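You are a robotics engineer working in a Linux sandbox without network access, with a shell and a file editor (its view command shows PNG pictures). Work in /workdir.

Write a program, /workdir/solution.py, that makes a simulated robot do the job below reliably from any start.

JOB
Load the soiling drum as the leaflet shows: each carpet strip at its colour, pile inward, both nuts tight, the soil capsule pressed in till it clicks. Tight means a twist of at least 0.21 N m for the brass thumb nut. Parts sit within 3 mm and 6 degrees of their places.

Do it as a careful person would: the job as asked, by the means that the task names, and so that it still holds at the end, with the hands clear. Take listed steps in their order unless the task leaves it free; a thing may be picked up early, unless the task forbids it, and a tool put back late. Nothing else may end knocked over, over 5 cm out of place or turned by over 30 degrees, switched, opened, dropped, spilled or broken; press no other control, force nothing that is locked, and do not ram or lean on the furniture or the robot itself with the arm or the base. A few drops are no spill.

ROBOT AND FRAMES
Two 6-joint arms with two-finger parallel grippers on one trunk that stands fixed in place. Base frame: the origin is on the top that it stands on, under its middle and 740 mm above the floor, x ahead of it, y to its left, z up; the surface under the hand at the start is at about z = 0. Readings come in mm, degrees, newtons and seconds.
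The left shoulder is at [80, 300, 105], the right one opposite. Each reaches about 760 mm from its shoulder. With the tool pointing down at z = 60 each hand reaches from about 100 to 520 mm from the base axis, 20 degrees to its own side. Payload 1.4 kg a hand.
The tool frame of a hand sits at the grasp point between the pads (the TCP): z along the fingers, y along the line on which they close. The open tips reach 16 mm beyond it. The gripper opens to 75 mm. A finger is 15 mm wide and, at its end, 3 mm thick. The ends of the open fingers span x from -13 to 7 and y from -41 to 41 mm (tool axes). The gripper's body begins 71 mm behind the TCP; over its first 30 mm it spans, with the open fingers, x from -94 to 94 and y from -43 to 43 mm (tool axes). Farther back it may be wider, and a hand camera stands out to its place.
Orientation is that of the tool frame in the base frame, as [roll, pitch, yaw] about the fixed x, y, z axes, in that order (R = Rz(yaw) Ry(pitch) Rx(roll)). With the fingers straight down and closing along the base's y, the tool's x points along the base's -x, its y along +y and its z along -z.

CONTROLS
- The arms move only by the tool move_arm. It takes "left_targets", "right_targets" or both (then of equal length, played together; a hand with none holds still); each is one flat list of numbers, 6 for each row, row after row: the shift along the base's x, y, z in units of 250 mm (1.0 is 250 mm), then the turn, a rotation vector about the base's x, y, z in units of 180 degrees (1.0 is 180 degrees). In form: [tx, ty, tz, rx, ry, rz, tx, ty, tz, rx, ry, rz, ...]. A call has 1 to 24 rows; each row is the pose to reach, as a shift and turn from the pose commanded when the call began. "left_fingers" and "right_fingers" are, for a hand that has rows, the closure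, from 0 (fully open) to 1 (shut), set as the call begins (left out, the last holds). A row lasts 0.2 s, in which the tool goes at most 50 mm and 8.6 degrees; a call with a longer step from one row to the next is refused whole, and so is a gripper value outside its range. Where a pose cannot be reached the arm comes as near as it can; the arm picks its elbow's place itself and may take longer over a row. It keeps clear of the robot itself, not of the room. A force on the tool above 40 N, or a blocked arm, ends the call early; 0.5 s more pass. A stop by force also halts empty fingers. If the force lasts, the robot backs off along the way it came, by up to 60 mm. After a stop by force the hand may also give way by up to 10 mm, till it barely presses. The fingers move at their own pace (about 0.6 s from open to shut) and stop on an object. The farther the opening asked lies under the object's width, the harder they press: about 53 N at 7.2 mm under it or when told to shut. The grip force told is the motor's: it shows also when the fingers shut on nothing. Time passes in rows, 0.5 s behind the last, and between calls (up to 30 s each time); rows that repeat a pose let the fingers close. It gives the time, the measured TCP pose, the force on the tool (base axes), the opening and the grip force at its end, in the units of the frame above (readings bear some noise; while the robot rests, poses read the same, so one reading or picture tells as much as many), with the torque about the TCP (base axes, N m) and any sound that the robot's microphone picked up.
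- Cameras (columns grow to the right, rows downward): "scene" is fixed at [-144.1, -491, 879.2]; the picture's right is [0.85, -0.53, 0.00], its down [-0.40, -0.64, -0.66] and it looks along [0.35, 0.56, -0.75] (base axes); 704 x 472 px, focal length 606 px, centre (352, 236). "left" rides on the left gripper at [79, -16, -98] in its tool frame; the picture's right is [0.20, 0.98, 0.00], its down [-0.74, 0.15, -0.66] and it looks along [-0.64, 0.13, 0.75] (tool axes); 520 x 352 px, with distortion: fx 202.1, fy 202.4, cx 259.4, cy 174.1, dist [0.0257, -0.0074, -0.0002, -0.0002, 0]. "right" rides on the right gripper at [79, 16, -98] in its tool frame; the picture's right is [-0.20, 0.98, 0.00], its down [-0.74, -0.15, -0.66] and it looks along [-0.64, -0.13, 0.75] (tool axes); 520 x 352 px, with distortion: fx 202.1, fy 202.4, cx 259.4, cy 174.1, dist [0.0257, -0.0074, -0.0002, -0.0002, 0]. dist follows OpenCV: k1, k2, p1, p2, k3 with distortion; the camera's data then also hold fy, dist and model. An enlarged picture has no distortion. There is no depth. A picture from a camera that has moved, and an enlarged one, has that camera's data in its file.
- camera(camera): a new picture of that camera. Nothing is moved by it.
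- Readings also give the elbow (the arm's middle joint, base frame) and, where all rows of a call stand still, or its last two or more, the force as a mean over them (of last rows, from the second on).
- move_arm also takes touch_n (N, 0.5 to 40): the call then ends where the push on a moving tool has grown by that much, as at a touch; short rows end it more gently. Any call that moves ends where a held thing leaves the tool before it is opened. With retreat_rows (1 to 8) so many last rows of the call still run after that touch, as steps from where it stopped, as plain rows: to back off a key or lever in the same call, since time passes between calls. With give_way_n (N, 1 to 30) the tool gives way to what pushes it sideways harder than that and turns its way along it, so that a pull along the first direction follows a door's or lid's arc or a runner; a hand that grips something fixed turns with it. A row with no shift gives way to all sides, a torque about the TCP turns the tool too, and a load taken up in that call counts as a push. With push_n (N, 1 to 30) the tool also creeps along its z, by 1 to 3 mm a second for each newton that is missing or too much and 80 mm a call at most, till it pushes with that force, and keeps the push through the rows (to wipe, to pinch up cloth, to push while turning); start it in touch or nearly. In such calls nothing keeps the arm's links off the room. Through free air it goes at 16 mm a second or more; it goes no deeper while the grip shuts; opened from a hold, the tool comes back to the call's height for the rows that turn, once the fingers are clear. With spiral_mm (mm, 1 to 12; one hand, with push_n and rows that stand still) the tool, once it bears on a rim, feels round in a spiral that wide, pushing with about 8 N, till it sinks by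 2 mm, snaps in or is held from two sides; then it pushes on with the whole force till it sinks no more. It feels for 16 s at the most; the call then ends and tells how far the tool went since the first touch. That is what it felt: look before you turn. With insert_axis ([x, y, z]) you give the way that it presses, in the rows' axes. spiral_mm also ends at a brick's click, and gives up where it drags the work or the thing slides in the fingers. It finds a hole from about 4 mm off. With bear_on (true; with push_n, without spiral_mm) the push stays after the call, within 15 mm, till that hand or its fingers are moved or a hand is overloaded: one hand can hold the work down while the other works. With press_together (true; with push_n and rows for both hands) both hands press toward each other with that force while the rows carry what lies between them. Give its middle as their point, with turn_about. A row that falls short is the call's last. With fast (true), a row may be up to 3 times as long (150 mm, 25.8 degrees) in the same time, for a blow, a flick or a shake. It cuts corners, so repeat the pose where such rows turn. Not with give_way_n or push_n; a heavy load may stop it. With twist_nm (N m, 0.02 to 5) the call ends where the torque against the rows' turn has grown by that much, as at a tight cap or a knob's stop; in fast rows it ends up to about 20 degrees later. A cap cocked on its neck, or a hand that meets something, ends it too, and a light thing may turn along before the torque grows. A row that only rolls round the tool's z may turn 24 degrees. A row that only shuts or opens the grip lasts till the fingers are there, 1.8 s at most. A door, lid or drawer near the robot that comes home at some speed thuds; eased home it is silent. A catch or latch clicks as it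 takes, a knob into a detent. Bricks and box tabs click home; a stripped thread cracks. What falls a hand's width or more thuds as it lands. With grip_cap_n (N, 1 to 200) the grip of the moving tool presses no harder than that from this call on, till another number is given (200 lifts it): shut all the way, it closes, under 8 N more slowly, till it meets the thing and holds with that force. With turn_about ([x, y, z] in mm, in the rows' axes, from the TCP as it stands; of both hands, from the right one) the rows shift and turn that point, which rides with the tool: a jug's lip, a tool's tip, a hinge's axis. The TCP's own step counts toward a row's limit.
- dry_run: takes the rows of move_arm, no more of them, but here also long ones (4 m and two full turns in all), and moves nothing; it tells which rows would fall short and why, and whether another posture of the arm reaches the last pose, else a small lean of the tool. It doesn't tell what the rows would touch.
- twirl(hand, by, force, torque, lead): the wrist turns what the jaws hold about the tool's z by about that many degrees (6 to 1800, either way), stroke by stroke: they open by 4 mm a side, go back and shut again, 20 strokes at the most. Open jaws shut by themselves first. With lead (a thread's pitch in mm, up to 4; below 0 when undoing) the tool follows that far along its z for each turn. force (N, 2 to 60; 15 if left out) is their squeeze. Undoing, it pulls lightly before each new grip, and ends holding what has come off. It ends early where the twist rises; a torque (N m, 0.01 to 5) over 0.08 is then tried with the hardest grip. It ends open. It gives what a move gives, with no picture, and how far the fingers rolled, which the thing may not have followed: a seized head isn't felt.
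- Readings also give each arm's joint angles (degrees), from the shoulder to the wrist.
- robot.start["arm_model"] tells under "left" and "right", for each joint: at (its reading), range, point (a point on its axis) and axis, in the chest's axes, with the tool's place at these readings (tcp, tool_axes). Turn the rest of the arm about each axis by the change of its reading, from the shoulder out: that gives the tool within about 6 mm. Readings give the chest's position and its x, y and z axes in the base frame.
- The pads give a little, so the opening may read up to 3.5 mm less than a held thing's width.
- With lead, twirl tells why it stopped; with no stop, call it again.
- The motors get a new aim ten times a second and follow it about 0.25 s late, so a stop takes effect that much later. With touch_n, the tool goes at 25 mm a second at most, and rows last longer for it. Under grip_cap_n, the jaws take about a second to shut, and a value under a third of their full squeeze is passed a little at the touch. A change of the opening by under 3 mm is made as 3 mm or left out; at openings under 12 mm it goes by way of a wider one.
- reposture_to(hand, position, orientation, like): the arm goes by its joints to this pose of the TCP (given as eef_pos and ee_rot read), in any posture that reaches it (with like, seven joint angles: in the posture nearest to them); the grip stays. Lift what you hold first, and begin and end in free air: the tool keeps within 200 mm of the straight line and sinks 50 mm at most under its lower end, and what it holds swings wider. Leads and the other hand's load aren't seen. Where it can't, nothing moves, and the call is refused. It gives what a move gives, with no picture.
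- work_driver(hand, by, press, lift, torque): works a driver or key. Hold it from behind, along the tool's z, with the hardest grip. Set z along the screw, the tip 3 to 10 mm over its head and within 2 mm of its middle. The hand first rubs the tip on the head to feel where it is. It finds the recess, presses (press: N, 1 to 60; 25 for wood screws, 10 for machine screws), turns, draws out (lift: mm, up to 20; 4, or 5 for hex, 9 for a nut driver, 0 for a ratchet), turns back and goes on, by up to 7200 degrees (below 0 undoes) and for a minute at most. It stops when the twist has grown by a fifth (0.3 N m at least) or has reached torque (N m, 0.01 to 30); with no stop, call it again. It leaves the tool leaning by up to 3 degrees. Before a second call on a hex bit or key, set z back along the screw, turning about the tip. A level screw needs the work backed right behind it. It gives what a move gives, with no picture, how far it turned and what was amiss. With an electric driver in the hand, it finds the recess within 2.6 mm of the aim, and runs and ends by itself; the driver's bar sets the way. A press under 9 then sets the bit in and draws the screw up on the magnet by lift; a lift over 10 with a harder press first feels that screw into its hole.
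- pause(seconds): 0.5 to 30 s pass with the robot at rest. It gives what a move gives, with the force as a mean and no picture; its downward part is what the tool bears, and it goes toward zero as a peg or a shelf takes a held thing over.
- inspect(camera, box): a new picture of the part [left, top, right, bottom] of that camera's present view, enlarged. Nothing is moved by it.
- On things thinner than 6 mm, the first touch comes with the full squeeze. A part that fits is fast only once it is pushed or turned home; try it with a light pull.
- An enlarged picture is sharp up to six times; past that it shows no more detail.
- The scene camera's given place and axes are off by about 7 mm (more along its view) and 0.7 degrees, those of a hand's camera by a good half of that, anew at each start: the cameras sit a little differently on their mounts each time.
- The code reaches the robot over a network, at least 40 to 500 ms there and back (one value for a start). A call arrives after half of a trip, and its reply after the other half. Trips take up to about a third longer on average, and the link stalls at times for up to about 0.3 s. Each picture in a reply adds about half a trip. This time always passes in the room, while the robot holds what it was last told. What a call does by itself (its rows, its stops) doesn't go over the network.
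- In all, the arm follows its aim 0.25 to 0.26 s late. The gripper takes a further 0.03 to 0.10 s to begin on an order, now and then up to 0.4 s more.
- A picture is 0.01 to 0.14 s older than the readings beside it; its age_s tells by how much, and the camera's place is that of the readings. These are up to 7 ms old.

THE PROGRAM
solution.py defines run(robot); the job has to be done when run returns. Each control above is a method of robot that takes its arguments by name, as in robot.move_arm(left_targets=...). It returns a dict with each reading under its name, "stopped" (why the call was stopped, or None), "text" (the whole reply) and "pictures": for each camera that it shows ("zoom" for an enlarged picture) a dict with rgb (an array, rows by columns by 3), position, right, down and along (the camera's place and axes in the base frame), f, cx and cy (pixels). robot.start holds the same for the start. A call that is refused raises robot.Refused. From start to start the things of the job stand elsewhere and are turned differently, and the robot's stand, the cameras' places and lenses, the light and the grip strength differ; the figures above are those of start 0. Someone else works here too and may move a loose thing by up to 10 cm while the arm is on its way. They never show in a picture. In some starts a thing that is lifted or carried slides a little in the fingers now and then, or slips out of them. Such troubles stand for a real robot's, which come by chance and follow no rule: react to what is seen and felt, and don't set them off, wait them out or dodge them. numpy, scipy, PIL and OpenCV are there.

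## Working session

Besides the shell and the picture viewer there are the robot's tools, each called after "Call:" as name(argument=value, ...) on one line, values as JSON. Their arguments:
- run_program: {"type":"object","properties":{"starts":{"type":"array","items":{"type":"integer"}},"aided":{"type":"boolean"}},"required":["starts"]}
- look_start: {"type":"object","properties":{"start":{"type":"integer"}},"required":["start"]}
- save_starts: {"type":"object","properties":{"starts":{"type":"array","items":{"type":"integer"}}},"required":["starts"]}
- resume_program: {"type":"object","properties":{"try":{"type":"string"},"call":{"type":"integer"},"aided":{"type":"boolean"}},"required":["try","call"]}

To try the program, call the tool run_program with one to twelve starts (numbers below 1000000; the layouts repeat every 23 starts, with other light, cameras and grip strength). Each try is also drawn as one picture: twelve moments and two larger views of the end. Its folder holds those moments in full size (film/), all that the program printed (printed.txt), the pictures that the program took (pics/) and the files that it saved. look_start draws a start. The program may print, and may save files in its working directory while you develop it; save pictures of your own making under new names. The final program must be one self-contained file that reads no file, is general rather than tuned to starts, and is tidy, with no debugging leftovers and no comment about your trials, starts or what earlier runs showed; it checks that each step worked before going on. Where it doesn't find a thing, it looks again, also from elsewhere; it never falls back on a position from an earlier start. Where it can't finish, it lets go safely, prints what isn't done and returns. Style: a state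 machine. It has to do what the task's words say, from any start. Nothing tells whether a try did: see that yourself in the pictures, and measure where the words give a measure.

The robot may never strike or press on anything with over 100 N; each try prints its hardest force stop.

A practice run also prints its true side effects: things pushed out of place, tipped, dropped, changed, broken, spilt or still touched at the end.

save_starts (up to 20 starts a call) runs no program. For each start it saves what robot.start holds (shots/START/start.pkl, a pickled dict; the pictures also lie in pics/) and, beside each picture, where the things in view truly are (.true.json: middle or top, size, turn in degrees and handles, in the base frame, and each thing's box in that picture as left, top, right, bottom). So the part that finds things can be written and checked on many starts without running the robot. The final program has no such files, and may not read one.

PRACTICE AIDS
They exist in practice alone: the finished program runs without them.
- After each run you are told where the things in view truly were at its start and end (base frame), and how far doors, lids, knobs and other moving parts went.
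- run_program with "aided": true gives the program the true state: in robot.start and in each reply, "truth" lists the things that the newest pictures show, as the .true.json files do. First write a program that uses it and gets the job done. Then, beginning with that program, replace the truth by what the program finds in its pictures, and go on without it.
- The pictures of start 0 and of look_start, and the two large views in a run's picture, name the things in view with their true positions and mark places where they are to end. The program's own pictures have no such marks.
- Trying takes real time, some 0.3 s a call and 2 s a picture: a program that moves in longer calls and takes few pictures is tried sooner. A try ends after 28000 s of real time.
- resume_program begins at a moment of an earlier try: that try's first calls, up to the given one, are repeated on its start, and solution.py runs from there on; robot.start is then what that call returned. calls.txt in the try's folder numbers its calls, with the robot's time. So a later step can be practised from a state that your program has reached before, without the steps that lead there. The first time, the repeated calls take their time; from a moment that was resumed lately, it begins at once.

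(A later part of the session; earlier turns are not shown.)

```bash
cd /workdir; python3 build.py final; python3 dev/lint.py solution.py; awk 'length>120{print FILENAME": "FNR": "length}' solution.py; wc -l solution.py; cat src/54_loose.py | sed -n 1,260p
```

```text
unused local spots 1363 {'view'}
long 1299 122 for doubt, middle, y, z, roll, pitch in ((0.0, guess @ at(z=
2265 lines
solution.py: 1299: 122
2265 solution.py
class LoosePart(Part):
    """A part that lies anywhere on the top, and may be moved while the hand is on its way."""

    stands_alone = True
    shape = None
    size = 0.0
    level = 0.0
    turn = 0
    spread = (5, 5, 1.2, 0.5, 0.5, 5)
    opening = FULL_OPENING
    force = 200.0
    seen = None

    def __init__(self, bench, *arms):
        super().__init__(bench, arms[0])
        self.arms = arms
        self.tried = []
        self.grasp = None

    def spots(self, view):
        """Places in this view where the part may be."""
        raise NotImplementedError

    def grasps(self):
        """Arms and tool poses that grip the part where it lies, the better ones first."""
        raise NotImplementedError

    def rough_grasps(self):
        """Those that will do to draw the part out of a cramped place."""
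        return ()

    def extent(self, T, margin):
        return apply(T, grid(*[(-self.size - margin, self.size + margin)] * 2, (0,)))

    def fit(self, view, guess, reach, turn):
        """The part's pose, if it lies within this reach and turn of the guess."""
        step, yaws = max(1.5, reach / 12), span(turn, 8)
        guess = at(z=self.level - guess[2, 3]) @ guess
        start = search(view, self.shape, around(guess, step, reach, reach, 2 * (self.spread[2] // 2), yaws), step)
        fit = Fit([(view, self.shape)], start, self.spread, (3.5, 2.2, 1.5, 1, 0.7))
        dbg('fit', self.name, P6(fit.T), P6(inv(guess) @ fit.T)[:3], fit.hits, round(fit.share, 2))
        return fit.T if fit.share > 0.42 and fit.hits > 24 else None

    def spot_in(self, arm, view):
        """The part's pose, if it is at one of the likely places of this view."""
        seen = [self.bench.drum[:3, 3]]
        for spot in self.spots(view):
            fresh = norm(spot[:2] - seen[0][:2]) > FLANGE_R and norm(np.array(seen) - spot, axis=1).min() > 12
            if fresh and len(seen) < 5:
                seen.append(spot)
                guess = at(spot[0], spot[1], self.level)
                found = self.fit(arm.look(self.extent(guess, 30)), guess, 20, self.turn)
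                if found is not None:
                    return found
        return None

    def find(self):
        self.picked_at = None
        for arm in dict.fromkeys([*self.arms, self.bench.left, self.bench.right]):
            self.bench.take_over(arm)
            arm.rise()
            arm.grip(FULL_OPENING)
            for view in self.bench.scan(arm, None if self.lying is None else self.lying[:3, 3]):
                found = self.spot_in(arm, view)
                if found is not None:
                    self.lying = upright(found) if tilt_of(found) < 6 else found
                    return self.choose_grasp()
        raise Trouble("it is not found")

    def best_of(self, grasps):
        """The first untried grasp with room enough round it, else the one with the most."""
        best, room = None, 0.0
        for arm, T in grasps:
            clearance = min(12.0, self.bench.clearance(arm, T, self.opening))
            fresh = all(other is not arm or norm(gap(T, tried)) > 5 for other, tried in self.tried)
            if fresh and clearance > room and arm.comes_down_to(T):
                self.bench.take_over(arm)
                if arm.keeps_clear(T):
                    best, room = (arm, T), clearance
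        return best

    def choose_grasp(self):
        best = self.best_of(self.grasps())
        self.cramped = best is None
        best = best or self.best_of(self.rough_grasps())
        self.tried = [] if best is None else self.tried + [best]
        if best is None:
            raise Trouble("it cannot be gripped where it lies")
        self.arm, self.grasp = best[0], inv(self.lying) @ best[1]
        dbg('grasp', self.arm.side, self.cramped, P6(best[1])[:3], bearing(-best[1][:3, 0]), tilt_of(best[1]))

    def pick(self):
        arm = self.arm
        self.bench.take_over(arm)
        arm.rise()
        arm.travel(arm.raised(self.lying @ self.grasp, SAFE_Z))
        arm.grip(self.opening)
        for height, reach in ((55, 30), (25, 8)):
            arm.travel(arm.eased(at(z=height) @ self.lying @ self.grasp), stride=20)
            found = self.fit(arm.look(self.extent(self.lying, reach + 8)), self.lying, reach, 0)
            if found is None:
                raise Trouble("it is no longer where it was")
            self.lying = found
        self.take(self.grasp, self.force)
        arm.lift(18)

    def free_place(self):
        """A bare place with room round it, which both arms reach, as a pose for the tool that grips the part."""
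        bench, arm = self.bench, self.arm
        middle = (bench.left.foot + bench.right.foot) / 2
        keep_off = [(bench.drum[:3, 3], FLANGE_R + 55), (middle, 75), (bench.left.foot, 140), (bench.right.foot, 140)]

        def room(point):
            return min(norm((point - other)[:2]) - radius for other, radius in keep_off)

        points = [middle + (x, y, 0) for x, y in grid(np.arange(60, 200, 20), span(220, 20))]
        points = sorted((p for p in points if room(p) > 0),
                        key=lambda p: (-min(room(p), 35), norm(p - self.lying[:3, 3])))
        for view in bench.scan(arm, points[0]):
            for point in (p for p in points if norm(p - view.eye) < 400 and is_bare(view, p * (1, 1, 0), 48)):
                T = at(*point[:2], self.level) @ rz(arm.azimuth(point) - bearing(-self.grasp[:3, 0])) @ self.grasp
                if bench.clearance(arm, T, self.opening) > 5 and arm.comes_down_to(T) and arm.keeps_clear(T):
                    return T
        raise Trouble("there is no free place to draw it to")

    def draw_out(self):
        place = self.free_place()
        dbg('place', P6(place)[:3])
        self.pick()
        self.picked_at = place
        self.put_back()
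        self.lying = upright(place @ inv(self.grasp))


def middles(patches):
    return [patch.mean(0) for patch in sorted(patches, key=len, reverse=True)]


class FallenStrip(LoosePart):
    """A strip that lies on a face. The left hand lays it out, the right one holds it up for the left."""

    widths = (34, 54)
    size = 48.0
    turn = 90
    opening = 68.0
    force = 18.0
    carry_z = SAFE_Z
    pile_up = False

    def __init__(self, strip):
        super().__init__(strip.bench, strip.bench.left, strip.bench.right)
        self.name, self.strip, self.lying = strip.name, strip, strip.lying

    @property
    def level(self):
        return 1.5 if self.pile_up else 9.5

    def shape(self, eye):
        return flat_strip_shape(eye, self.strip.colour if self.pile_up else "back")

    def spots(self, view):
        mask = (warm_mask(view) & ~colour_mask(view, "orange", 0.7)).astype(np.uint8)
        for T in self.bench.standing.values():
            corners = view.project(apply(T, grid((-5, 13), (-28, 28), (-70, 3))))
            cv2.fillConvexPoly(mask, cv2.convexHull(corners.astype(np.int32)), 0)
        mask = cv2.morphologyEx(mask, cv2.MORPH_OPEN, np.ones((9, 9), np.uint8))
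        return middles(blobs(view, mask, self.level, 700, 7000))

    def fit(self, view, guess, reach, turn):
        """It may lie on the top or on the rack's dividers, or lean a little."""
        tints, ray = view.tints(0.2), view.eye - guess[:3, 3]
        guesses = [pose(ray * z / ray[2]) @ guess for z in ((0, 14, 28) if turn else (0,))]
        poses = np.concatenate([around(T, 5, reach, reach, 0, span(turn, 9)) for T in guesses])
        for _ in range(2):
            start = search(tints, self.shape, poses, 5)
            self.pile_up = speckle(view, start) > 0.06
        start = search(tints, self.shape, around(start, 2.5, 5, 5, 10, span(6, 3), span(10, 10), span(14, 7)), 2.5)
        fit = Fit([(tints, self.shape)], start, (5, 5, 8, 8, 8, 5), (4, 2.5, 1.5, 1), contrast=5)
        dbg('fit', self.name, P6(fit.T), tilt_of(fit.T), fit.hits, round(fit.share, 2), speckle(view, start))
        if fit.share < 0.72 or fit.hits < 22 or tilt_of(fit.T) > 30:
            return None
        if tilt_of(fit.T) > 10:
            return fit.T
        z = self.level + DIVIDER_Z * (fit.T[2, 3] > self.level + DIVIDER_Z / 2)
        return pose(view.on_level(view.project(fit.T[:3, 3]), z)[0]) @ rz(bearing(fit.T[:3, 0]))

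    def across(self, end, along, lean):
        """The grasp by the long edges, the fingertips just under the backing but over the dividers."""
        floor = (DIVIDER_Z + 3) * (self.lying[2, 3] > DIVIDER_Z)
        return self.lying @ rz(end) @ pinch((along, 0, max(-4.5, floor - self.lying[2, 3])), 0, lean, FINGERTIP)

    def grasps(self):
        if self.lying[2, 3] < 15 and tilt_of(self.lying) < 6:
            for lean, end in grid((8, 16), (0, 180)):
                yield self.bench.right, self.across(end, -12, lean)

    def rough_grasps(self):
        for lean, along, end in grid((8, 0, 16, -10, 26, -20, 36), (-12, -28, 4, 20), (0, 180)):
            yield self.bench.left, self.across(end, along, lean)

    def hand_over(self):
        """The left hand takes the held strip by its upper end."""
        strip, arm = self.strip, self.strip.arm
        guess = self.carried @ rz(180 * (self.held[0, 0] > 0)) @ at(x=43) @ ry(90) @ rz(180 * self.pile_up)
        arm.travel(arm.raised(guess @ at(z=45) @ strip.grasp, 240))
        arm.grip(44)
        arm.travel(guess @ at(z=45) @ strip.grasp, stride=20)
        view = arm.look(apply(guess, grid((-20, 25), (-40, 40), (-100, 15)))).tints(0.4)
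        start = search(view, strip_edge_shape, around(guess, 2, 12, 8, 10, (0,), (0,), span(6, 2)), 2)
        fit = Fit([(view, strip_edge_shape)], guess, (8, 4, 5, 2, 4, 2), (3, 2, 1, 0.5), start, 4)
        dbg('offered', P6(inv(guess) @ fit.T), fit.hits, round(fit.share, 2))
        if fit.share < 0.4:
            raise Trouble("it is not seen in the right hand")
        strip.lying, in_rack = fit.T, strip.picked_at
        strip.take(strip.grasp)
        strip.picked_at = in_rack

    def place(self):
        arm, left = self.arm, self.bench.left
        arm.rise()
        arm.travel(pinch((arm.foot + left.foot) / 2 + (110, 0, 120), arm.azimuth(left.foot) + 15, 68, 0))
        try:
            self.hand_over()
        except Trouble:
            self.strip.let_go(20)
            left.lift(50)
            self.bench.park(left)
            raise
        self.let_go(16)
        arm.shift(-70 * arm.tool[:3, 2])

    def check(self):
        self.bench.park(self.arm)
        return self.strip.in_hand()


class Tumbler(LoosePart):
    name = "tumbler"
    widths = (34, 48)
    shape = staticmethod(tumbler_shape)
    size = 30.0
    turn = 56
    opening = 62.0
    LEAN = 23.0
    LOWEST_HAND_Z = 51.0

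    def spots(self, view):
        return middles(blobs(view, merged(colour_mask(view, "yellow", 0.5), 9), TUMBLER_Z, 750, 3500))

    def across(self, yaw, lean):
        """The grasp across the upper balls at this heading in the tumbler's frame."""
        middle = 7.25 * np.cos(np.radians(3 * (yaw - 60))) * heading(yaw) + UP * BALLS[0, 2]
        return self.lying @ pinch(middle, yaw, lean, 12.5)

    def grasps(self):
        for lean in (self.LEAN, self.LEAN + 5, self.LEAN - 5):
            for arm in self.arms:
                for yaw in (60, 180, 300):
                    yield arm, self.across(yaw, lean)
```

```bash
cd /workdir; grep -v "stopped\|every row\|would fall\|stops so far" runs/057_start198/dbg.txt | grep -n "== .* lid" | head -1; grep -v "stopped\|every row\|would fall\|stops so far" runs/057_start198/dbg.txt | awk '/== find lid/{f=1} f' | cut -c1-190 | head -130
```

```text
158:  [310 460s] == find lid
  [310 460s] == find lid
  [318 470s] fit lid [ 370.45 -144.16    2.44   -0.52   -0.3     0.47] [-7.26 -3.81  2.44] 209 0.9 1.0
  [319 470s] grasp right False [ 366.42 -147.24   35.52] 37.331683023734854 25.000000000000004
  [319 470s] == pick lid
  [323 477s] fit lid [ 377.89 -144.27    2.32   -0.26    0.03    0.26] [ 7.44 -0.17 -0.12] 191 0.97 1.0
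  [325 479s] fit lid [ 379.01 -143.69    1.93   -0.31   -0.03   -0.  ] [ 1.12  0.58 -0.4 ] 184 0.92 1.0
  [331 487s] take lid 35.3 [-0.01  0.1  -1.18 -0.15 -0.14 -0.02]
  [332 488s] == place lid
  [333 488s] held right [ 0.01 -0.35 -8.39  0.83 -2.04  0.35] 0.77 35.3
  [333 488s]    at [  74.6  -267.9     2.21   -0.1     0.22   -0.65]
  [336 494s] drum left [-1.93 -0.16 -0.87 -0.09 -0.03 -0.21] 191 0.88
  [339 499s] held left [ 0.88  2.01 -2.17  0.16 -0.05  2.89] 0.6 33.1
  [339 499s]    at [  2.51  -1.58 136.77   1.81  -2.4    3.32]
  [343 504s] held left [-0.11 -0.5   0.06 -0.82  0.5  -1.25] 0.67 33.1
  [343 504s]    at [ -0.36   0.52 127.32   0.89  -0.48  -1.32]
  [343 504s] holes [-2.35  0.56  3.98  1.64  0.49  6.67]
  [346 508s] held left [-0.75 -0.    0.2   0.17  0.03 -2.22] 0.62 33.1
  [346 508s]    at [ -1.66   0.71 126.3    1.28  -0.29  -2.19]
  [346 508s] holes [-4.96  0.79  2.37  1.65  0.62  6.24]
  [349 512s] held left [-1.09  1.49 -0.77 -0.53 -0.08 -1.3 ] 0.52 33.1
  [349 512s]    at [ -1.38   1.89 128.99   0.53  -0.89  -1.  ]
  [349 512s] holes [-2.89  1.9   6.18  0.13  1.87  7.8 ]
  [352 515s] held left [ 0.59 -1.63  0.64  0.85  0.14 -3.81] 0.62 33.1
  [352 515s]    at [  0.79  -2.28 122.03   0.21   0.37  -3.77]
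  [352 515s] holes [-4.9  -2.09 -0.27  6.49 -2.47  0.34]
  [354 518s] held left [-0.08  0.46  0.11 -0.09 -0.1   0.73] 0.57 32.8
  [354 518s]    at [  0.99  -1.3  121.56   0.73  -0.14  -3.06]
  [354 518s] lag [ 0.6  1.1 -1.9] [-3.63 -1.17 -1.54  5.61 -1.43  0.66]
  [356 525s] held left [ 0.95 -0.57 -0.23 -0.34  0.16  1.29] 0.58 32.8
  [356 525s]    at [  3.78  -2.52 121.23   0.41   0.16  -1.95]
  [356 525s] lag [-0.8 -0.2 -3.1] [ 0.84 -2.47 -1.38  6.72 -2.57 -0.16]
  [358 532s] held left [ 0.39  0.19 -0.29 -0.38  0.09  0.19] 0.68 32.8
  [358 532s]    at [  2.51  -2.27 121.24   0.14   0.08  -1.65]
  [358 532s] lag [ 1.8  4.9 -0.1] [ 0.02 -2.24 -0.97  5.   -2.31 -0.55]
  [360 535s] held left [-1.26  0.51  0.25  0.02 -0.06  5.25] 0.68 32.8
  [360 535s]    at [  2.77  -1.17 136.8    1.22  -0.44   3.62]
  [364 540s] held left [ 0.51 -0.76 -0.09 -0.05  0.18 -2.29] 0.65 32.8
  [364 540s]    at [  0.14  -1.02 128.29   0.91  -0.36  -2.21]
  [364 540s] holes [-3.19 -0.95  4.9   3.46 -1.1   7.67]
  [367 543s] held left [ 0.43 -0.17  0.48  0.19 -0.05 -1.44] 0.64 32.8
  [367 543s]    at [  0.13  -0.44 127.15   0.1   -0.12  -1.4 ]
  [367 543s] holes [-1.98 -0.42  5.    2.24 -0.47  5.31]
  [370 547s] held left [ 0.21 -0.76 -5.68  0.7   0.44 -1.54] 0.63 32.4
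  [370 547s]    at [ -0.42   0.95 122.     0.92   0.42  -1.41]
  [370 547s] holes [-2.55  0.99 -1.39  1.71  0.92  1.38]
  [373 550s] held left [-0.71  0.74  0.15 -0.15 -0.23 -1.63] 0.59 32.4
  [373 550s]    at [  0.14  -0.53 126.06   0.51  -0.5   -1.65]
  [373 550s] holes [-2.35 -0.49  3.27  2.64 -0.56  4.85]
  [375 553s] held left [-0.05 -0.04  0.2   0.13  0.05 -1.4 ] 0.57 32.4
  [375 553s]    at [  0.39  -0.31 122.25   1.2   -1.05  -2.97]
  [375 553s] lag [-0.1  1.4 -1.1] [-4.08 -0.17 -1.6   4.86 -0.44  2.11]
  [377 560s] held left [-0.54  0.69  0.17 -0.4  -0.    0.86] 0.66 32.4
  [377 560s]    at [  0.05  -0.05 121.84   0.58  -1.64  -1.97]
  [377 560s] lag [-1.5 -1.  -2.9] [-2.91  0.   -1.07  3.01 -0.11  0.75]
  [379 567s] held left [-0.75 -1.04  0.15 -0.2   0.77  0.43] 0.64 32.4
  [379 567s]    at [  0.46  -0.36 121.47   0.59  -1.09  -1.63]
  [379 567s] lag [-1.  -1.6 -3.1] [-1.99 -0.32 -1.45  2.92 -0.4   0.38]
  [381 570s] held left [-0.03  1.39 -1.25 -0.67 -0.17  4.69] 0.6 32.4
  [381 570s]    at [ -0.13   2.14 138.78   0.35  -1.1    3.18]
  [385 574s] held left [ 0.43  1.34  0.85  0.5  -0.58 -2.48] 0.52 32.4
  [385 574s]    at [  0.08   0.61 125.68   0.03  -0.32  -2.64]
  [385 574s] holes [-3.9   0.7   3.62  4.07  0.51  3.74]
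  [388 578s] held left [ 0.32 -1.79 -0.02  0.28  0.17  1.86] 0.58 32.4
  [388 578s]    at [  0.68  -0.28 132.89   1.96  -0.65   1.7 ]
  [388 578s] holes [ 3.26 -0.2   7.94 -1.9  -0.37 13.84]
  [391 582s] held left [ 0.75  0.19 -0.16 -0.05  0.12 -2.68] 0.63 32.4
  [391 582s]    at [  1.92   0.56 125.77   0.59  -0.69  -2.78]
  [391 582s] holes [-2.27  0.67  2.86  6.1   0.46  4.68]
  [394 585s] held left [-1.16  1.19 -0.29 -0.49 -0.17 -2.33] 0.52 32.4
  [394 585s]    at [ -1.7    1.27 128.17   0.59  -0.51  -2.23]
  [394 585s] holes [-5.06  1.34  5.26  1.65  1.2   7.08]
  [396 588s] held left [ 0.3  -2.09  0.56  0.55  0.33 -3.47] 0.6 32.4
  [396 588s]    at [ -1.17  -0.46 122.79   1.66  -0.42  -5.62]
  [396 588s] lag [ 1.   2.  -0.7] [-9.62 -0.01 -1.75  7.29 -0.91  3.32]
  [398 595s] held left [-0.43  0.28 -0.2  -0.66  0.26  0.37] 0.63 32.4
  [398 595s]    at [ -1.51  -0.82 122.03   0.99  -0.59  -5.12]
  [398 595s] lag [-0.3 -0.6 -3.1] [-9.22 -0.46 -1.51  6.2  -1.18  1.57]
  [400 602s] held left [ 0.44 -1.35  0.22 -0.62  0.89  2.08] 0.6 32.4
  [400 602s]    at [  0.51  -1.57 121.3    0.54  -0.1   -3.13]
  [400 602s] lag [-2.3 -2.3 -4. ] [-4.21 -1.43 -1.51  5.24 -1.7   0.12]
  [402 604s] held left [ 0.13  0.87 -0.24 -0.12 -0.04  5.39] 0.55 32.4
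  [402 604s]    at [  0.67  -0.74 138.3    0.21   0.24   2.35]
lid, place: it does not go over the studs
  [402 604s] == recover lid
  [404 608s] == place lid
  [405 608s] drum left [ 0.8   0.46 -0.44  0.08 -0.08  0.06] 171 0.8
  [407 610s] held left [ 0.27 -0.41  0.83 -0.21 -0.01  2.81] 0.52 32.4
  [407 610s]    at [  0.66  -3.42 147.81   1.23  -1.03   3.1 ]
  [411 615s] held left [-1.23  1.11 -0.34  0.2  -0.16 -1.89] 0.62 32.4
  [411 615s]    at [ -1.66   1.26 123.9   -0.11  -0.08  -2.09]
  [411 615s] holes [-4.81  1.32  2.06  1.5   1.2   1.73]
  [414 618s] held left [-0.01 -0.44 -0.09  0.29  0.12 -1.17] 0.62 32.4
  [414 618s]    at [ -0.39   0.21 127.67   0.48   0.16  -1.18]
  [414 618s] holes [-2.17  0.23  4.95  1.4   0.19  6.38]
  [417 622s] held left [-0.24 -0.18  0.29  0.02 -0.1  -0.83] 0.62 32.4
  [417 622s]    at [  0.25  -0.51 128.12   0.02  -0.2   -0.69]
  [417 622s] holes [-0.8  -0.5   6.1   1.29 -0.51  6.15]
  [420 625s] held left [ 0.19  0.35 -0.45 -0.21 -0.   -0.75] 0.6 32.4
  [420 625s]    at [  0.47  -0.18 127.59  -0.19   0.06  -0.93]
  [420 625s] holes [-0.94 -0.17  5.87  1.88 -0.19  5.31]
  [422 628s] held left [-0.31 -0.37  0.2   0.08  0.04  1.42] 0.58 32.4
  [422 628s]    at [  0.86   1.15 121.75   0.56  -0.41   0.54]
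  [422 628s] lag [-0.3  0.8 -0.8] [ 1.69  1.16 -1.1   0.04  1.14  0.6 ]
  [424 635s] held left [ 0.63 -1.65  0.18 -0.76  1.09 -0.03] 0.6 32.4
  [424 635s]    at [  1.32   0.95 121.84   0.39   0.25   0.67]
  [424 635s] lag [-2.7 -5.4 -5.2] [ 2.34  0.96 -0.76  0.31  0.95  0.43]
  [426 642s] held left [-0.55 -0.59 -0.63 -0.54  0.18 -0.64] 0.53 32.4
  [426 642s]    at [  0.44   0.49 122.06  -0.01   0.42   0.08]
  [426 642s] lag [1.7 2.6 0.4] [0.57 0.49 0.08 0.32 0.49 0.04]
  [428 645s] held left [ 0.44  2.16  0.26 -0.34 -0.03  0.3 ] 0.6 32.4
  [428 645s]    at [  0.6    1.25 136.39  -1.25   1.     0.39]
  [432 649s] held left [ 0.01  0.02  0.04  0.79 -0.73 -0.58] 0.49 32.4
  [432 649s]    at [  0.54   0.11 128.14   0.82  -0.81  -0.59]
  [432 649s] holes [-0.35  0.12  4.89  1.42  0.09  7.39]
  [435 653s] held left [-0.08 -1.11 -0.08  0.4   0.02 -1.74] 0.54 32.4
  [435 653s]    at [ -0.38  -0.63 126.87   0.44   0.02  -1.84]
  [435 653s] holes [-3.16 -0.58  4.21  2.41 -0.68  5.54]
  [438 656s] held left [-0.86  0.95 -0.18 -0.29 -0.09 -3.57] 0.66 32.4
  [438 656s]    at [ -1.06   0.71 127.67  -0.18  -0.2   -3.65]
  [438 656s] holes [-6.56  0.89  5.93  4.45  0.54  5.41]
  [441 660s] held left [ 0.19 -0.26  0.17  0.38  0.18 -2.96] 0.64 32.4
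  [441 660s]    at [  0.05  -0.67 124.77   0.09   0.5   -2.87]
  [441 660s] holes [-4.28 -0.56  2.66  4.39 -0.78  2.88]
  [443 663s] held left [-0.33  0.27  0.34 -0.17 -0.19  1.49] 0.6 32.4
  [443 663s]    at [  0.05   0.51 121.93   0.57  -0.04  -1.31]
  [443 663s] lag [ 0.4  1.4 -2.1] [-1.93  0.54 -0.92  2.03  0.48  0.79]
  [445 670s] held left [ 0.62 -0.64 -0.48 -0.41  0.24  0.58] 0.66 32.4
  [445 670s]    at [  1.58  -0.42 121.95   0.52  -0.    -0.81]
  [445 670s] lag [ 0.8 -0.6 -2.3] [ 0.36 -0.41 -0.83  2.81 -0.43  0.73]
  [447 677s] held left [ 0.21 -1.27  0.05 -0.09  0.52  0.61] 0.62 32.4
```

```bash
cd /workdir; sed -n 260,570p src/54_loose.py
```

```text
    def rough_grasps(self):
        for lean, askew, yaw in grid((0, 12, 24, 34), (0, 30, 10, -10, 20, -20), range(0, 360, 60)):
            for arm in self.arms:
                yield arm, self.across(yaw + askew, lean)

    def measure(self):
        """See how the tumbler sits in the fingers."""
        view = self.arm.look(apply(self.carried, grid((-35, 35), (-35, 35), (0, 40))))
        start = search(view, tumbler_shape, around(self.carried, 1.5, 3, 3, 3, (0,), span(8, 4), span(8, 4)), 1.5)
        fit = Fit([(view, tumbler_shape)], self.carried, (2, 2, 2, 6, 6, 4), (3, 2, 1, 0.7), start)
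        dbg('held', P6(inv(self.carried) @ fit.T), round(fit.share, 2), self.arm.width)
        if fit.share > 0.5:
            self.held = inv(self.arm.tool) @ fit.T

    def approach(self):
        """The hand's heading in the drum: the balls then lie as in the leaflet, and the camera misses the studs."""
        drum = self.bench.drum
        yaws = bearing(drum[:3, 0]) + np.array([76.5, 196.5, 316.5])
        return yaws[np.abs(wrap(yaws - self.arm.azimuth(drum[:3, 3]))).argmin()]

    def over(self, z):
        """The tool pose that has the tumbler on the drum's axis with its lowest point at the height z."""
        middle = apply(self.bench.drum, UP * z)
        askew = wrap(bearing((pinch((0, 0, 0), 0, self.LEAN) @ self.held)[:3, 0]) - 60, 120)
        tool = pinch((0, 0, 0), self.approach() - np.clip(askew, -16, 8), self.LEAN, 0)
        foot, balls = (tool @ self.held)[:3, 3], apply(tool @ self.held, BALLS)
        return self.arm.eased(pose(middle) @ at(-foot[0], -foot[1], BALL_R - balls[:, 2].min()) @ tool, middle)

    def sink_to(self, target):
        """Steer to this pose inside the drum by the sight of the drum."""
        arm = self.arm
        if arm.tool[2, 3] > target[2, 3] + 15:
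            arm.lower(at(z=11) @ target)
            self.bench.glance(arm)
        strain = np.zeros(6)
        for _ in range(4):
            strain += arm.settle(target, 0.8, 3)
            held_up = norm(strain[:3]) > 10
            if held_up:
                arm.glide(nudged(arm.tool, -0.7 * strain))
            self.bench.glance(arm)
            dbg('sunk', arm.force, gap(target, arm.tool), arm.tool[2, 3], norm(strain[:3]))
            if held_up or norm(gap(arm.tool @ at(z=25), target @ at(z=25))[:2]) < 1.1:
                break
        if arm.tool[2, 3] > target[2, 3] + 9:
            raise Trouble("the hand does not get down into the drum")

    def set_down(self):
        """Let go just over the floor. The fingers would bear on the strips if the hand went any lower."""
        self.sink_to(self.over(FLOOR_Z + max(2.5, self.LOWEST_HAND_Z - self.over(FLOOR_Z)[2, 3])))
        dbg('lag', self.arm.force, P6(inv(self.bench.drum) @ self.carried), self.arm.tool[2, 3])
        self.let_go(4.5)
        self.arm.lift(50)

    def place(self):
        arm = self.arm
        arm.rise(self.carry_z)
        arm.travel(self.over(STUD_TOP + 15))
        arm.glide(self.over(STUD_TOP - 15))
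        self.bench.sight_drum(arm)
        self.measure()
        arm.settle(self.over(FLANGE_Z), 1.5, 2)
        self.set_down()

    def check(self):
        self.bench.overview()
        floor = self.bench.drum @ at(z=FLOOR_Z)
        view = self.bench.left.look(self.extent(floor, 20)).tints(0.4)
        start = search(view, tumbler_shape, around(floor, 2, 18, 18, 0, span(self.turn, 8)), 2)
        fit = Fit([(view, tumbler_shape)], start, (5, 5, 0.5, 0.5, 0.5, 5), (3, 2, 2), contrast=4)
        dbg('check', P6(inv(floor) @ fit.T), fit.hits, round(fit.share, 2))
        self.seen = at(z=FLOOR_Z - fit.T[2, 3]) @ upright(fit.T) if fit.share > 0.42 else None
        return self.seen is not None and norm(gap(floor, self.seen)[:2]) < 2.3

    def mend(self):
        """Take it again and set it in the middle. Turned toward a corner, the fingers get down far enough."""
        if self.seen is None:
            return False
        arm = self.arm = self.bench.left
        askew = wrap(bearing(self.seen[:3, 0]) + 60 - self.approach(), 120)
        pair = apply(self.seen, UP * BALLS[0, 2]) + 7.25 * heading(self.approach() + askew)
        yaw, mouth = self.approach() + 13.5, apply(self.bench.drum, UP * (FLOOR_Z + STRIP_LENGTH))
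        middle = mouth + 7 * heading(yaw) + UP * (pair[2] - mouth[2])
        if abs(askew) > 15 or norm(pair - middle) > 9:
            raise Trouble("it lies where the fingers cannot take it")
        swing = np.degrees(np.cross(pair - middle, UP) / (mouth[2] - pair[2]))
        grasp = pose(mouth, swing) @ pose(-mouth) @ pinch(middle, yaw, self.LEAN + 2, 12.5)
        arm.travel(arm.eased(at(z=95) @ grasp))
        arm.grip(47)
        self.sink_to(grasp)
        if not self.widths[0] < arm.grip(0, 20.0) < self.widths[1]:
            raise Trouble("the grip missed")
        self.held = at(y=-apply(inv(arm.tool), pair)[1]) @ inv(arm.tool) @ self.seen
        dbg('pinched', arm.width, apply(self.held, BALLS[::2]).ravel())
        arm.shift(UP * 5)
        self.set_down()
        return True


class Ring(LoosePart):
    name = "seal ring"
    widths = (5, 12.5)
    shape = staticmethod(ring_shape)
    size = RING_OUTER
    spread = (5, 5, 6, 2, 2, 0.1)
    opening = 34.0

    def spots(self, view):
        """The centres of circles through the orange patches."""
        found = []
        for patch in sorted(blobs(view, colour_mask(view, "orange", 0.6), 8, 900, 15000), key=len, reverse=True):
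            xy = patch[:, :2]
            x, y, rest = np.linalg.lstsq(np.c_[2 * xy, np.ones(len(xy))], (xy ** 2).sum(1), rcond=None)[0]
            if 55 ** 2 < rest + x * x + y * y < 95 ** 2:
                found.append(np.array([x, y, 0]))
        return found

    def grasps(self):
        """By the wall, with the ring to the left of the fingers."""
        middle = self.lying[:3, 3]
        for lean, roll in grid((0, 10, 20, 30), (-55, -70, -40, -85, -25, -10, 10, 30)):
            yaw = self.arm.azimuth(middle) + roll
            yield self.arm, pinch(middle + (RING_INNER + RING_OUTER) / 2 * heading(yaw - 90) + UP * 8, yaw, lean)

    def measure(self):
        arm = self.arm
        view = arm.look()
        start = search(view, ring_shape, around(self.carried, 1.5, 4, 4, 6, (0,), span(4, 2), span(4, 2)), 1.5)
        fit = Fit([(view, ring_shape)], self.carried, (3, 3, 3, 3, 3, 0.1), (3, 2, 1, 0.7), start)
        dbg('held', P6(inv(self.carried) @ fit.T), round(fit.share, 2), arm.width)
        if fit.share > 0.4:
            self.held = inv(arm.tool) @ fit.T

    def over(self, z):
        """The tool pose that has the ring round the drum's axis at the height z."""
        drum = self.bench.drum
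        side = min((0, 180), key=lambda a: norm(apply(drum, 70 * heading(a)) - self.arm.foot))
        ring = drum @ at(z=z) @ rz(side - bearing(inv(self.held)[:3, 3]))
        return self.arm.eased(ring @ inv(self.held), ring[:3, 3], 1.5)

    def place(self):
        arm = self.arm
        arm.rise(self.carry_z)
        arm.travel(arm.drawn_in(270), self.over(STUD_TOP + 18))
        self.bench.sight_drum(arm)
        self.measure()
        arm.settle(self.over(STUD_TOP + 8))
        arm.settle(self.over(97))
        self.bench.sight_drum(arm)
        self.measure()
        arm.settle(self.over(COLLAR_Z + 5), 0.6, 3)
        dbg('aim', P6(inv(self.bench.drum) @ self.carried))
        arm.lower(self.over(FLANGE_Z), 3, 6)
        arm.stir(2.0, 1.5)
        dbg('lag', P6(inv(self.bench.drum) @ self.carried), arm.force)
        self.let_go(6)
        self.bench.landmarks["drum"] = np.eye(4), ringed_drum_shape
        self.bench.landmarks.update({way: (at(0, way * STUD_R), stud_shape) for way in (-1, 1)})
        arm.lift(45)

    def check(self):
        view = self.bench.watch()
        seat = self.bench.drum @ at(z=FLANGE_Z)
        start = search(view, ring_shape, around(seat, 1.5, 12, 12, 3), 1.5)
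        fit = Fit([(view, ring_shape)], seat, (6, 6, 3, 3, 3, 0.1), (3, 1.5, 0.8), start)
        off = inv(seat) @ fit.T
        dbg('check', P6(off), fit.share)
        self.seen = fit.T if fit.share > 0.4 else None
        return self.seen is not None and norm(off[:2, 3]) < 2.3 and tilt_of(off) < 1.1

    def mend(self):
        """A ring that rides on the collar stands out on its low side. Push that in, clear of the studs."""
        if self.seen is None:
            return False
        arm, drum = self.arm, self.bench.drum
        off = inv(drum) @ self.seen
        sides = [*range(-60, 61, 5), *range(120, 241, 5)]
        outward = drum[:3, :3] @ max(map(heading, sides), key=lambda side: side @ (off[:3, 3] + 200 * off[:3, 2]))
        yaw = arm.azimuth(drum[:3, 3]) + wrap(bearing(outward) + 90 - arm.azimuth(drum[:3, 3]), 180)

        def tips(radius, z):
            point = drum[:3, 3] + outward * radius + UP * z
            return arm.eased(pinch(point, yaw, 0, FINGERTIP), point)

        clear = RING_OUTER + norm(off[:2, 3]) + 13
        arm.travel(tips(clear, SAFE_Z))
        arm.grip(0, 20.0)
        arm.settle(tips(clear, FLANGE_Z + 7), 1.5, 2)
        arm.glide(tips(RING_OUTER + 1, FLANGE_Z + 7), 3)
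        arm.glide(tips(clear, FLANGE_Z + 12))
        arm.rise()
        return True

    def secure(self):
        self.bench.landmarks["ring"] = at(*(inv(self.bench.drum) @ self.seen)[:2, 3], FLANGE_Z), ring_rim_shape


class Lid(LoosePart):
    name = "lid"
    widths = (30, 39)
    shape = staticmethod(lid_shape)
    size = 85.0
    turn = 90
    opening = 56.0
    LEAN = 25.0

    def spots(self, view):
        return middles(blobs(view, dark_mask(view), KNOB_TOP / 2, 650, 2200))

    def fit(self, view, guess, reach, turn):
        knob = search(view, knob_shape, around(guess, 1.5, reach, reach), 1.5)
        knob = Fit([(view, knob_shape)], knob, (5, 5, 1, 0.3, 0.3, 0.1), (3, 2, 1))
        if knob.share < 0.6:
            return None
        start = search(view, holes_shape, around(knob.T, 1.5, 3, 3, 0, span(max(turn, 4), 1)), 1.0)
        fit = Fit([(view, lid_shape)], start, (5, 5, 2, 0.7, 0.7, 3), (3, 2, 1, 0.7), contrast=5)
        dbg('fit', self.name, P6(fit.T), P6(inv(guess) @ fit.T)[:3], fit.hits, round(fit.share, 2), knob.share)
        return upright(fit.T) if fit.share > 0.5 else None

    def grasps(self):
        """By the knob, turned so that the arm reaches the drum and the camera sees both holes there."""
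        drum = self.bench.drum
        toward = wrap(self.arm.azimuth(drum[:3, 3]) - bearing(drum[:3, 0]), 180)
        for roll, turn in grid((20, 10, 0, 30), (0, 180)):
            yield self.arm, self.lying @ pinch(UP * (KNOB_TOP - 11), toward - roll * np.sign(toward) + turn, self.LEAN)

    def measure(self, eye):
        """See from the camera of the arm eye where the held lid is."""
        guess = self.carried
        view = eye.look(apply(guess, spokes(12) * (LID_R + 8) + UP * LID_TOP))
        holes = holes_shape if eye is self.arm else near_hole_shape
        start = search(view, lid_body_shape, around(guess, 1.5, 6, 6, 7.5, (0,), span(3, 1.5), span(3, 1.5)), 1.5)
        body = Fit([(view, lid_body_shape)], guess, (3, 3, 3, 3, 3, 0.01), (2, 1, 0.6), start, 5)
        start = search(view, holes, around(body.T, 0.75, y=1.5, yaws=span(6, 0.4)), 0.75)
        fit = Fit([(view, lid_body_shape), (view, holes)], guess, (2, 2, 2, 3, 3, 3), (1.2, 0.8, 0.6), start, 5)
        dbg('held', eye.side, P6(inv(guess) @ fit.T), round(fit.share, 2), self.arm.width)
        dbg('   at', P6(inv(self.bench.drum) @ fit.T))
        if fit.share < 0.35:
            raise Trouble("it is not seen in the hand")
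        self.held = inv(self.arm.tool) @ fit.T

    def seat(self, lid):
        """The lid's place nearest to this pose."""
        return max((self.bench.drum @ rz(a) for a in (0, 180)), key=lambda T: T[:3, 0] @ lid[:3, 0])

    def holes(self):
        """The mouths of the held lid's holes, measured from the tops of their studs."""
        ends = grid((0,), (-STUD_R, STUD_R), (0,))
        return apply(inv(self.seat(self.carried)) @ self.carried, ends) - ends - UP * STUD_TOP

    def over(self, z):
        """The tool pose that has the lid's holes over the studs, its foot at the height z."""
        drum = self.bench.drum
        lids = [drum @ at(z=z) @ rz(a) for a in (0, 180)]
        lid = min(lids, key=lambda T: (T @ inv(self.held))[:3, 0] @ heading(self.arm.azimuth(drum[:3, 3])))
        return self.arm.eased(lid @ inv(self.held), lid[:3, 3], 1.5)

    def thread(self, eye):
        """Line the holes up just over the studs and set them on. True if both studs went in."""
        arm = self.arm
        arm.glide(self.over(STUD_TOP + 9))
        for _ in range(4):
            arm.settle(self.over(STUD_TOP + 5), 0.6, 2)
            self.measure(eye)
            dbg('holes', self.holes().ravel())
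            if norm(self.holes()[:, :2], axis=1).max() < 1.0:
                break
        arm.shift(-UP * (self.holes()[:, 2].mean() + 5), stride=3)
        for radius in (0.0, 3.0, 4.5):
            if radius:
                arm.stir(radius, 1.5)
            self.measure(eye)
            dbg('lag', arm.force, self.holes().ravel())
            if self.holes()[:, 2].max() < -2.2:
                return True
        arm.lift(20)
        self.measure(eye)
        return False

    def place(self):
        arm, eye = self.arm, self.bench.left
        if self.carried[2, 3] < LID_Z:
            self.measure(arm)
        self.bench.watch()
        arm.rise(self.carry_z)
        arm.travel(self.over(STUD_TOP + 18))
        self.measure(eye)
        if not any(self.thread(eye) for _ in range(3)):
            raise Trouble("it does not go over the studs")
        lag = arm.lower(self.over(LID_Z - 2), 4)
        dbg('lag', lag, arm.force, self.holes().ravel())
        if lag > 12:
            raise Trouble("it sticks on the studs")
        self.let_go(14)
        arm.lift(30)

    def check(self):
        self.bench.park(self.arm)
        view = self.bench.watch()
        seat = self.bench.drum @ at(z=LID_Z)
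        fit = Fit([(view, lid_body_shape)], seat, (3, 3, 5, 3, 3, 1), (5, 3, 1.5, 0.8), contrast=5)
        off = inv(seat) @ fit.T
        dbg('check', P6(off), fit.share)
        self.lying = fit.T
        return fit.share > 0.5 and norm(off[:3, 3]) < 2.5 and tilt_of(off) < 1.5

    def secure(self):
        self.bench.landmarks["lid"] = at(*(inv(self.bench.drum) @ self.lying)[:2, 3], LID_Z), lid_body_shape
```

```bash
cd /workdir; grep -v "stopped\|every row\|would fall\|stops so far" runs/057_start198/dbg.txt | awk '/== find thumb nut 1/{f=1} f' | cut -c1-170 | grep -v "stroke\|hold" | head -70; ls runs/057_start198 | grep -v "^ov_\|^state" 
```

```text
  [542 830s] == find thumb nut 1
  [546 834s] fit thumb nut 1 [89.34  6.98 -0.45  0.18 -0.05 -0.41] [ 0.64  3.58 -0.45] 75 0.82
  [565 834s] grasp left False [91.53  7.27 21.14] -172.43593745691697 15.999999999999995
  [565 834s] == pick thumb nut 1
  [569 846s] fit thumb nut 1 [89.38  6.33  0.04  0.03 -0.17 -0.43] [ 0.04 -0.65  0.04] 79 0.86
  [571 848s] fit thumb nut 1 [89.51  5.82  0.32  0.03 -0.62  0.09] [ 0.13 -0.51  0.32] 73 0.79
  [576 855s] take thumb nut 1 25.6 [-1.18  8.22 -0.88  1.35 -0.2  -0.12]
  [577 856s] == place thumb nut 1
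thumb nut 1, place: it slipped out of the hand
  [578 858s] == recover thumb nut 1
  [581 862s] == check thumb nut 1
  [584 869s] drum left [-0.3  -0.29 -0.13  0.09  0.1  -0.34] 179 0.51
  [585 869s] nut [  0.43   0.43 108.46   0.5    0.5    0.  ] 0.18
thumb nut 1, check: it is not in its place
  [585 869s] == mend thumb nut 1
  [585 869s] == find thumb nut 1
  [589 874s] fit thumb nut 1 [128.23  38.55  -0.2   -0.02   0.02  -0.  ] [ 0.93  4.84 -0.2 ] 39 0.42
  [590 874s] grasp left False [127.92  39.61  21.62] -73.54558341762181 7.999999999999981
  [590 874s] == pick thumb nut 1
  [594 880s] fit thumb nut 1 [128.82  34.55  -0.37  -0.02  -0.01  -0.38] [ 0.59 -4.   -0.37] 31 0.34
thumb nut 1, pick: it is no longer where it was
  [594 880s] == recover thumb nut 1
  [596 882s] == find thumb nut 1
  [601 887s] fit thumb nut 1 [128.39  39.14  -0.2    0.02   0.01  -0.02] [ 1.14  4.8  -0.2 ] 34 0.37
  [602 887s] fit thumb nut 1 [230.08 -61.38   0.14  -0.09  -0.05  -0.  ] [-4.52  5.7   0.14] 60 0.65
  [603 887s] grasp left False [229.58 -60.38  21.96] -63.73200778659222 7.999999999999981
  [603 887s] == pick thumb nut 1
  [607 894s] fit thumb nut 1 [229.36 -64.58  -0.36   0.07   0.03   0.31] [-0.72 -3.2  -0.36] 85 0.92
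  [609 896s] fit thumb nut 1 [229.42 -64.86   0.01   0.37   0.24  -0.57] [ 0.07 -0.28  0.01] 82 0.89
  [612 900s] take thumb nut 1 25.2 [ 0.45 -0.88 -1.72 -0.04  0.01 -0.03]
  [613 902s] == place thumb nut 1
  [616 907s] drum left [-0.4  -0.34  0.    0.05  0.16 -0.17] 203 0.56
  [617 907s] stud [-0.72  0.82] 0.89
  [618 907s] held [-0.9   2.25  2.23  1.39  0.1   0.  ] 0.73 25.2
  [622 912s] aim [ 0.5  -0.12 -0.02 -0.17  0.12 -0.13]
  [624 914s] held [-0.07  0.11  0.15  0.01  0.06  0.  ] 0.74 25.2
  [624 914s] now [  0.31  -0.52 112.85  -0.3   -0.09  10.95]
  [626 918s] == check thumb nut 1
  [630 922s] drum left [-0.18 -0.23  0.6   0.1  -0.09 -0.12] 171 0.48
  [631 922s] nut [ -0.35   0.79 106.62   1.34   1.37   0.  ] 0.9
  [631 922s] == secure thumb nut 1
  [697 1075s] drum left [ 0.46 -1.04 -0.06 -0.57 -0.03  0.01] 165 0.47
  [698 1075s] nut [ -0.28   0.12 100.51   0.13   1.68  -0.  ] 0.82
  [698 1075s] == find thumb nut 2
  [702 1080s] fit thumb nut 2 [125.85  38.56  -0.34   0.05  -0.01  -3.11] [ 1.23  3.77 -0.34] 41 0.45
  [703 1080s] grasp left False [125.55  39.63  21.48] -74.019459451502 8.000000000000027
  [703 1080s] == pick thumb nut 2
  [707 1086s] fit thumb nut 2 [127.49  36.06   0.03  -0.03  -0.    -3.12] [ 1.77 -2.41  0.03] 31 0.34
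thumb nut 2, pick: it is no longer where it was
  [707 1086s] == recover thumb nut 2
  [709 1089s] == find thumb nut 2
  [714 1094s] fit thumb nut 2 [127.58  38.68  -0.23  -0.03   0.05  -0.02] [ 0.91  4.69 -0.23] 40 0.43
  [715 1094s] grasp left False [126.77  39.45  21.59] -43.668768644483954 7.999999999999981
  [715 1094s] == pick thumb nut 2
  [719 1100s] fit thumb nut 2 [127.89  35.8   -0.4    0.02   0.01   1.21] [ 0.32 -2.88 -0.4 ] 37 0.4
thumb nut 2, pick: it is no longer where it was
  [719 1100s] == recover thumb nut 2
  [721 1103s] == find thumb nut 2
  [726 1108s] fit thumb nut 2 [127.61  38.87  -0.17  -0.03   0.04  -0.  ] [ 0.93  4.8  -0.17] 35 0.38
  [727 1108s] fit thumb nut 2 [579.64 110.36   0.12  -0.01  -0.    -0.  ] [-10.66   1.58   0.12] 16 0.21
  [728 1108s] fit thumb nut 2 [  30.92 -609.24    0.33    0.01   -0.     -0.  ] [  0.11 -11.67   0.33] 18 0.2
  [731 1111s] fit thumb nut 2 [561.75 122.55   0.07  -0.01  -0.02  -0.  ] [-12.88 -12.72   0.07] 22 0.24
  [734 1113s] fit thumb nut 2 [126.79  36.79  -0.12   0.01   0.02   0.  ] [-1.39  4.36 -0.12] 31 0.34
  [735 1113s] fit thumb nut 2 [314.31 320.69   0.04   0.02   0.01   0.  ] [14.46  9.22  0.04] 12 0.13
  [736 1113s] fit thumb nut 2 [  14.47 -540.87    0.21    0.      0.01    0.  ] [13.04 -4.36  0.21] 11 0.12
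  [737 1113s] fit thumb nut 2 [484.83 230.87  -0.17  -0.    -0.     0.  ] [-19.96  -0.78  -0.17] 8 0.09
  [740 1116s] fit thumb nut 2 [125.94  37.89  -0.35   0.05  -0.05  -1.85] [ 1.24  3.62 -0.35] 38 0.41
  [741 1116s] fit thumb nut 2 [485.35 377.5   -0.04  -0.    -0.     0.  ] [-20.57  20.47  -0.04] 8 0.09
  [742 1116s] fit thumb nut 2 [545.95 404.86   0.02   0.02  -0.     0.  ] [-16.76  16.61   0.02] 6 0.07
  [745 1119s] fit thumb nut 2 [322.99 377.63   0.05   0.01   0.02   0.  ] [-16.84 -20.45   0.05] 14 0.15
calls.txt
dbg.txt
film
film.png
log.pkl
pics
printed.txt
solution.py
```

```bash
cd /workdir; sed -n 1,100p src/52_strip.py; sed -n 565,582p runs/057_start198/calls.txt | cut -c1-200; ls runs/057_start198/ov_05[6-9]*
```

```text
# ---------------------------------------------------------------- the parts

def pinch(point, yaw, lean, depth=12.0):
    """The tool pose that pinches this point, heading yaw, the fingers leaning forward."""
    return pose(point) @ rz(yaw) @ ry(-lean) @ FINGERS_DOWN @ at(z=-depth)


class Part:
    """Something to be found, picked up, put in its place and checked."""

    name = ""
    widths = (0, 0)
    stands_alone = False
    cramped = False
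    fallen = False
    carry_z = SAFE_Z + 15

    def __init__(self, bench, arm):
        self.bench, self.arm = bench, arm
        self.lying = None
        self.held = None
        self.picked_at = None

    @property
    def carried(self):
        return self.arm.tool @ self.held

    def in_hand(self):
        return self.held is not None and self.widths[0] < self.arm.width < self.widths[1]

    def slid(self, reach, turn):
        """Poses that the part may have after sliding between the pads."""
        pads = self.arm.tool @ at(z=10)
        return around(pads, 1.5, reach, 1.5, reach, pitches=span(turn, 2)) @ inv(pads) @ self.carried

    def take(self, grasp, force=200.0):
        """Come down on the part with this grasp, given in its own frame, and shut the fingers."""
        arm, target = self.arm, self.lying @ grasp
        arm.settle(at(z=16) @ target, 1.5, 2)
        if all(arm.lower(target) > 5 for _ in range(2)):
            raise Trouble("the fingers met something")
        arm.settle(target, 1.2, 2)
        arm.grip(0, force)
        dbg('take', self.name, arm.width, gap(target, arm.tool))
        self.held = inv(grasp)
        if not self.in_hand():
            self.held = None
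            arm.grip(arm.width + 8)
            raise Trouble("the grip missed")
        self.picked_at = arm.tool
        arm.load_width = self.widths[0]

    def insert(self, mouth, depth, hover=4.0):
        """Bring the part's foot from over the height mouth to depth below it. True if it went in."""
        arm = self.arm
        arm.glide(self.over(mouth + hover + 4))
        for radius in (0.0, 3.0, 4.5):
            arm.settle(self.over(mouth + hover), 0.6, 3)
            dbg('aim', gap(self.over(mouth + hover), arm.tool))
            if radius:
                arm.stir(radius, hover + 2.5)
                dbg('stirred', gap(self.over(mouth), arm.tool), arm.force)
            if arm.lower(self.over(mouth - depth), 3, 6) < depth / 2:
                return True
            dbg('held up', gap(self.over(mouth), arm.tool), arm.force)
        arm.lift(depth + 5)
        return False

    def mend(self):
        """Set the part right if it sits nearly in its place. True if that was tried."""
        return False

    def secure(self):
        """Make the part fast in its place."""

    def let_go(self, spread=8.0):
        self.held = None
        if self.arm.width < self.widths[1]:
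            self.arm.grip(self.arm.width + spread)

    def put_back(self):
        """Set the part down where it was taken."""
        arm = self.arm
        arm.rise(self.carry_z)
        arm.travel(arm.raised(self.picked_at, self.carry_z))
        arm.glide(arm.eased(at(z=45) @ self.picked_at))
        arm.lower(self.picked_at)
        self.let_go()
        self.picked_at = None
        arm.lift(40)


class Strip(Part):
    widths = (7.5, 12.5)
    carry_z = 222.0
    LEAN = 15.0

    def __init__(self, bench, colour, index):
        super().__init__(bench, bench.left)
        self.name = "%s strip %d" % (colour, index + 1)
565 838.0 s dry_run
566 842.6 s move_arm
567 844.4 s move_arm
568 846.3 s move_arm
569 846.5 s inspect
570 847.8 s move_arm
571 848.0 s inspect
572 849.2 s move_arm
573 850.9 s move_arm
574 851.9 s move_arm
575 853.0 s move_arm
576 854.9 s move_arm
577 855.9 s move_arm
578 858.4 s move_arm
579 859.5 s pause
580 861.2 s move_arm
581 862.5 s move_arm
582 866.9 s move_arm
runs/057_start198/ov_0569_0284.jpg
runs/057_start198/ov_0571_0285.jpg
runs/057_start198/ov_0584_0286.jpg
runs/057_start198/ov_0584_0287.jpg
runs/057_start198/ov_0585_0288.jpg
runs/057_start198/ov_0589_0289.jpg
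runs/057_start198/ov_0594_0290.jpg
```

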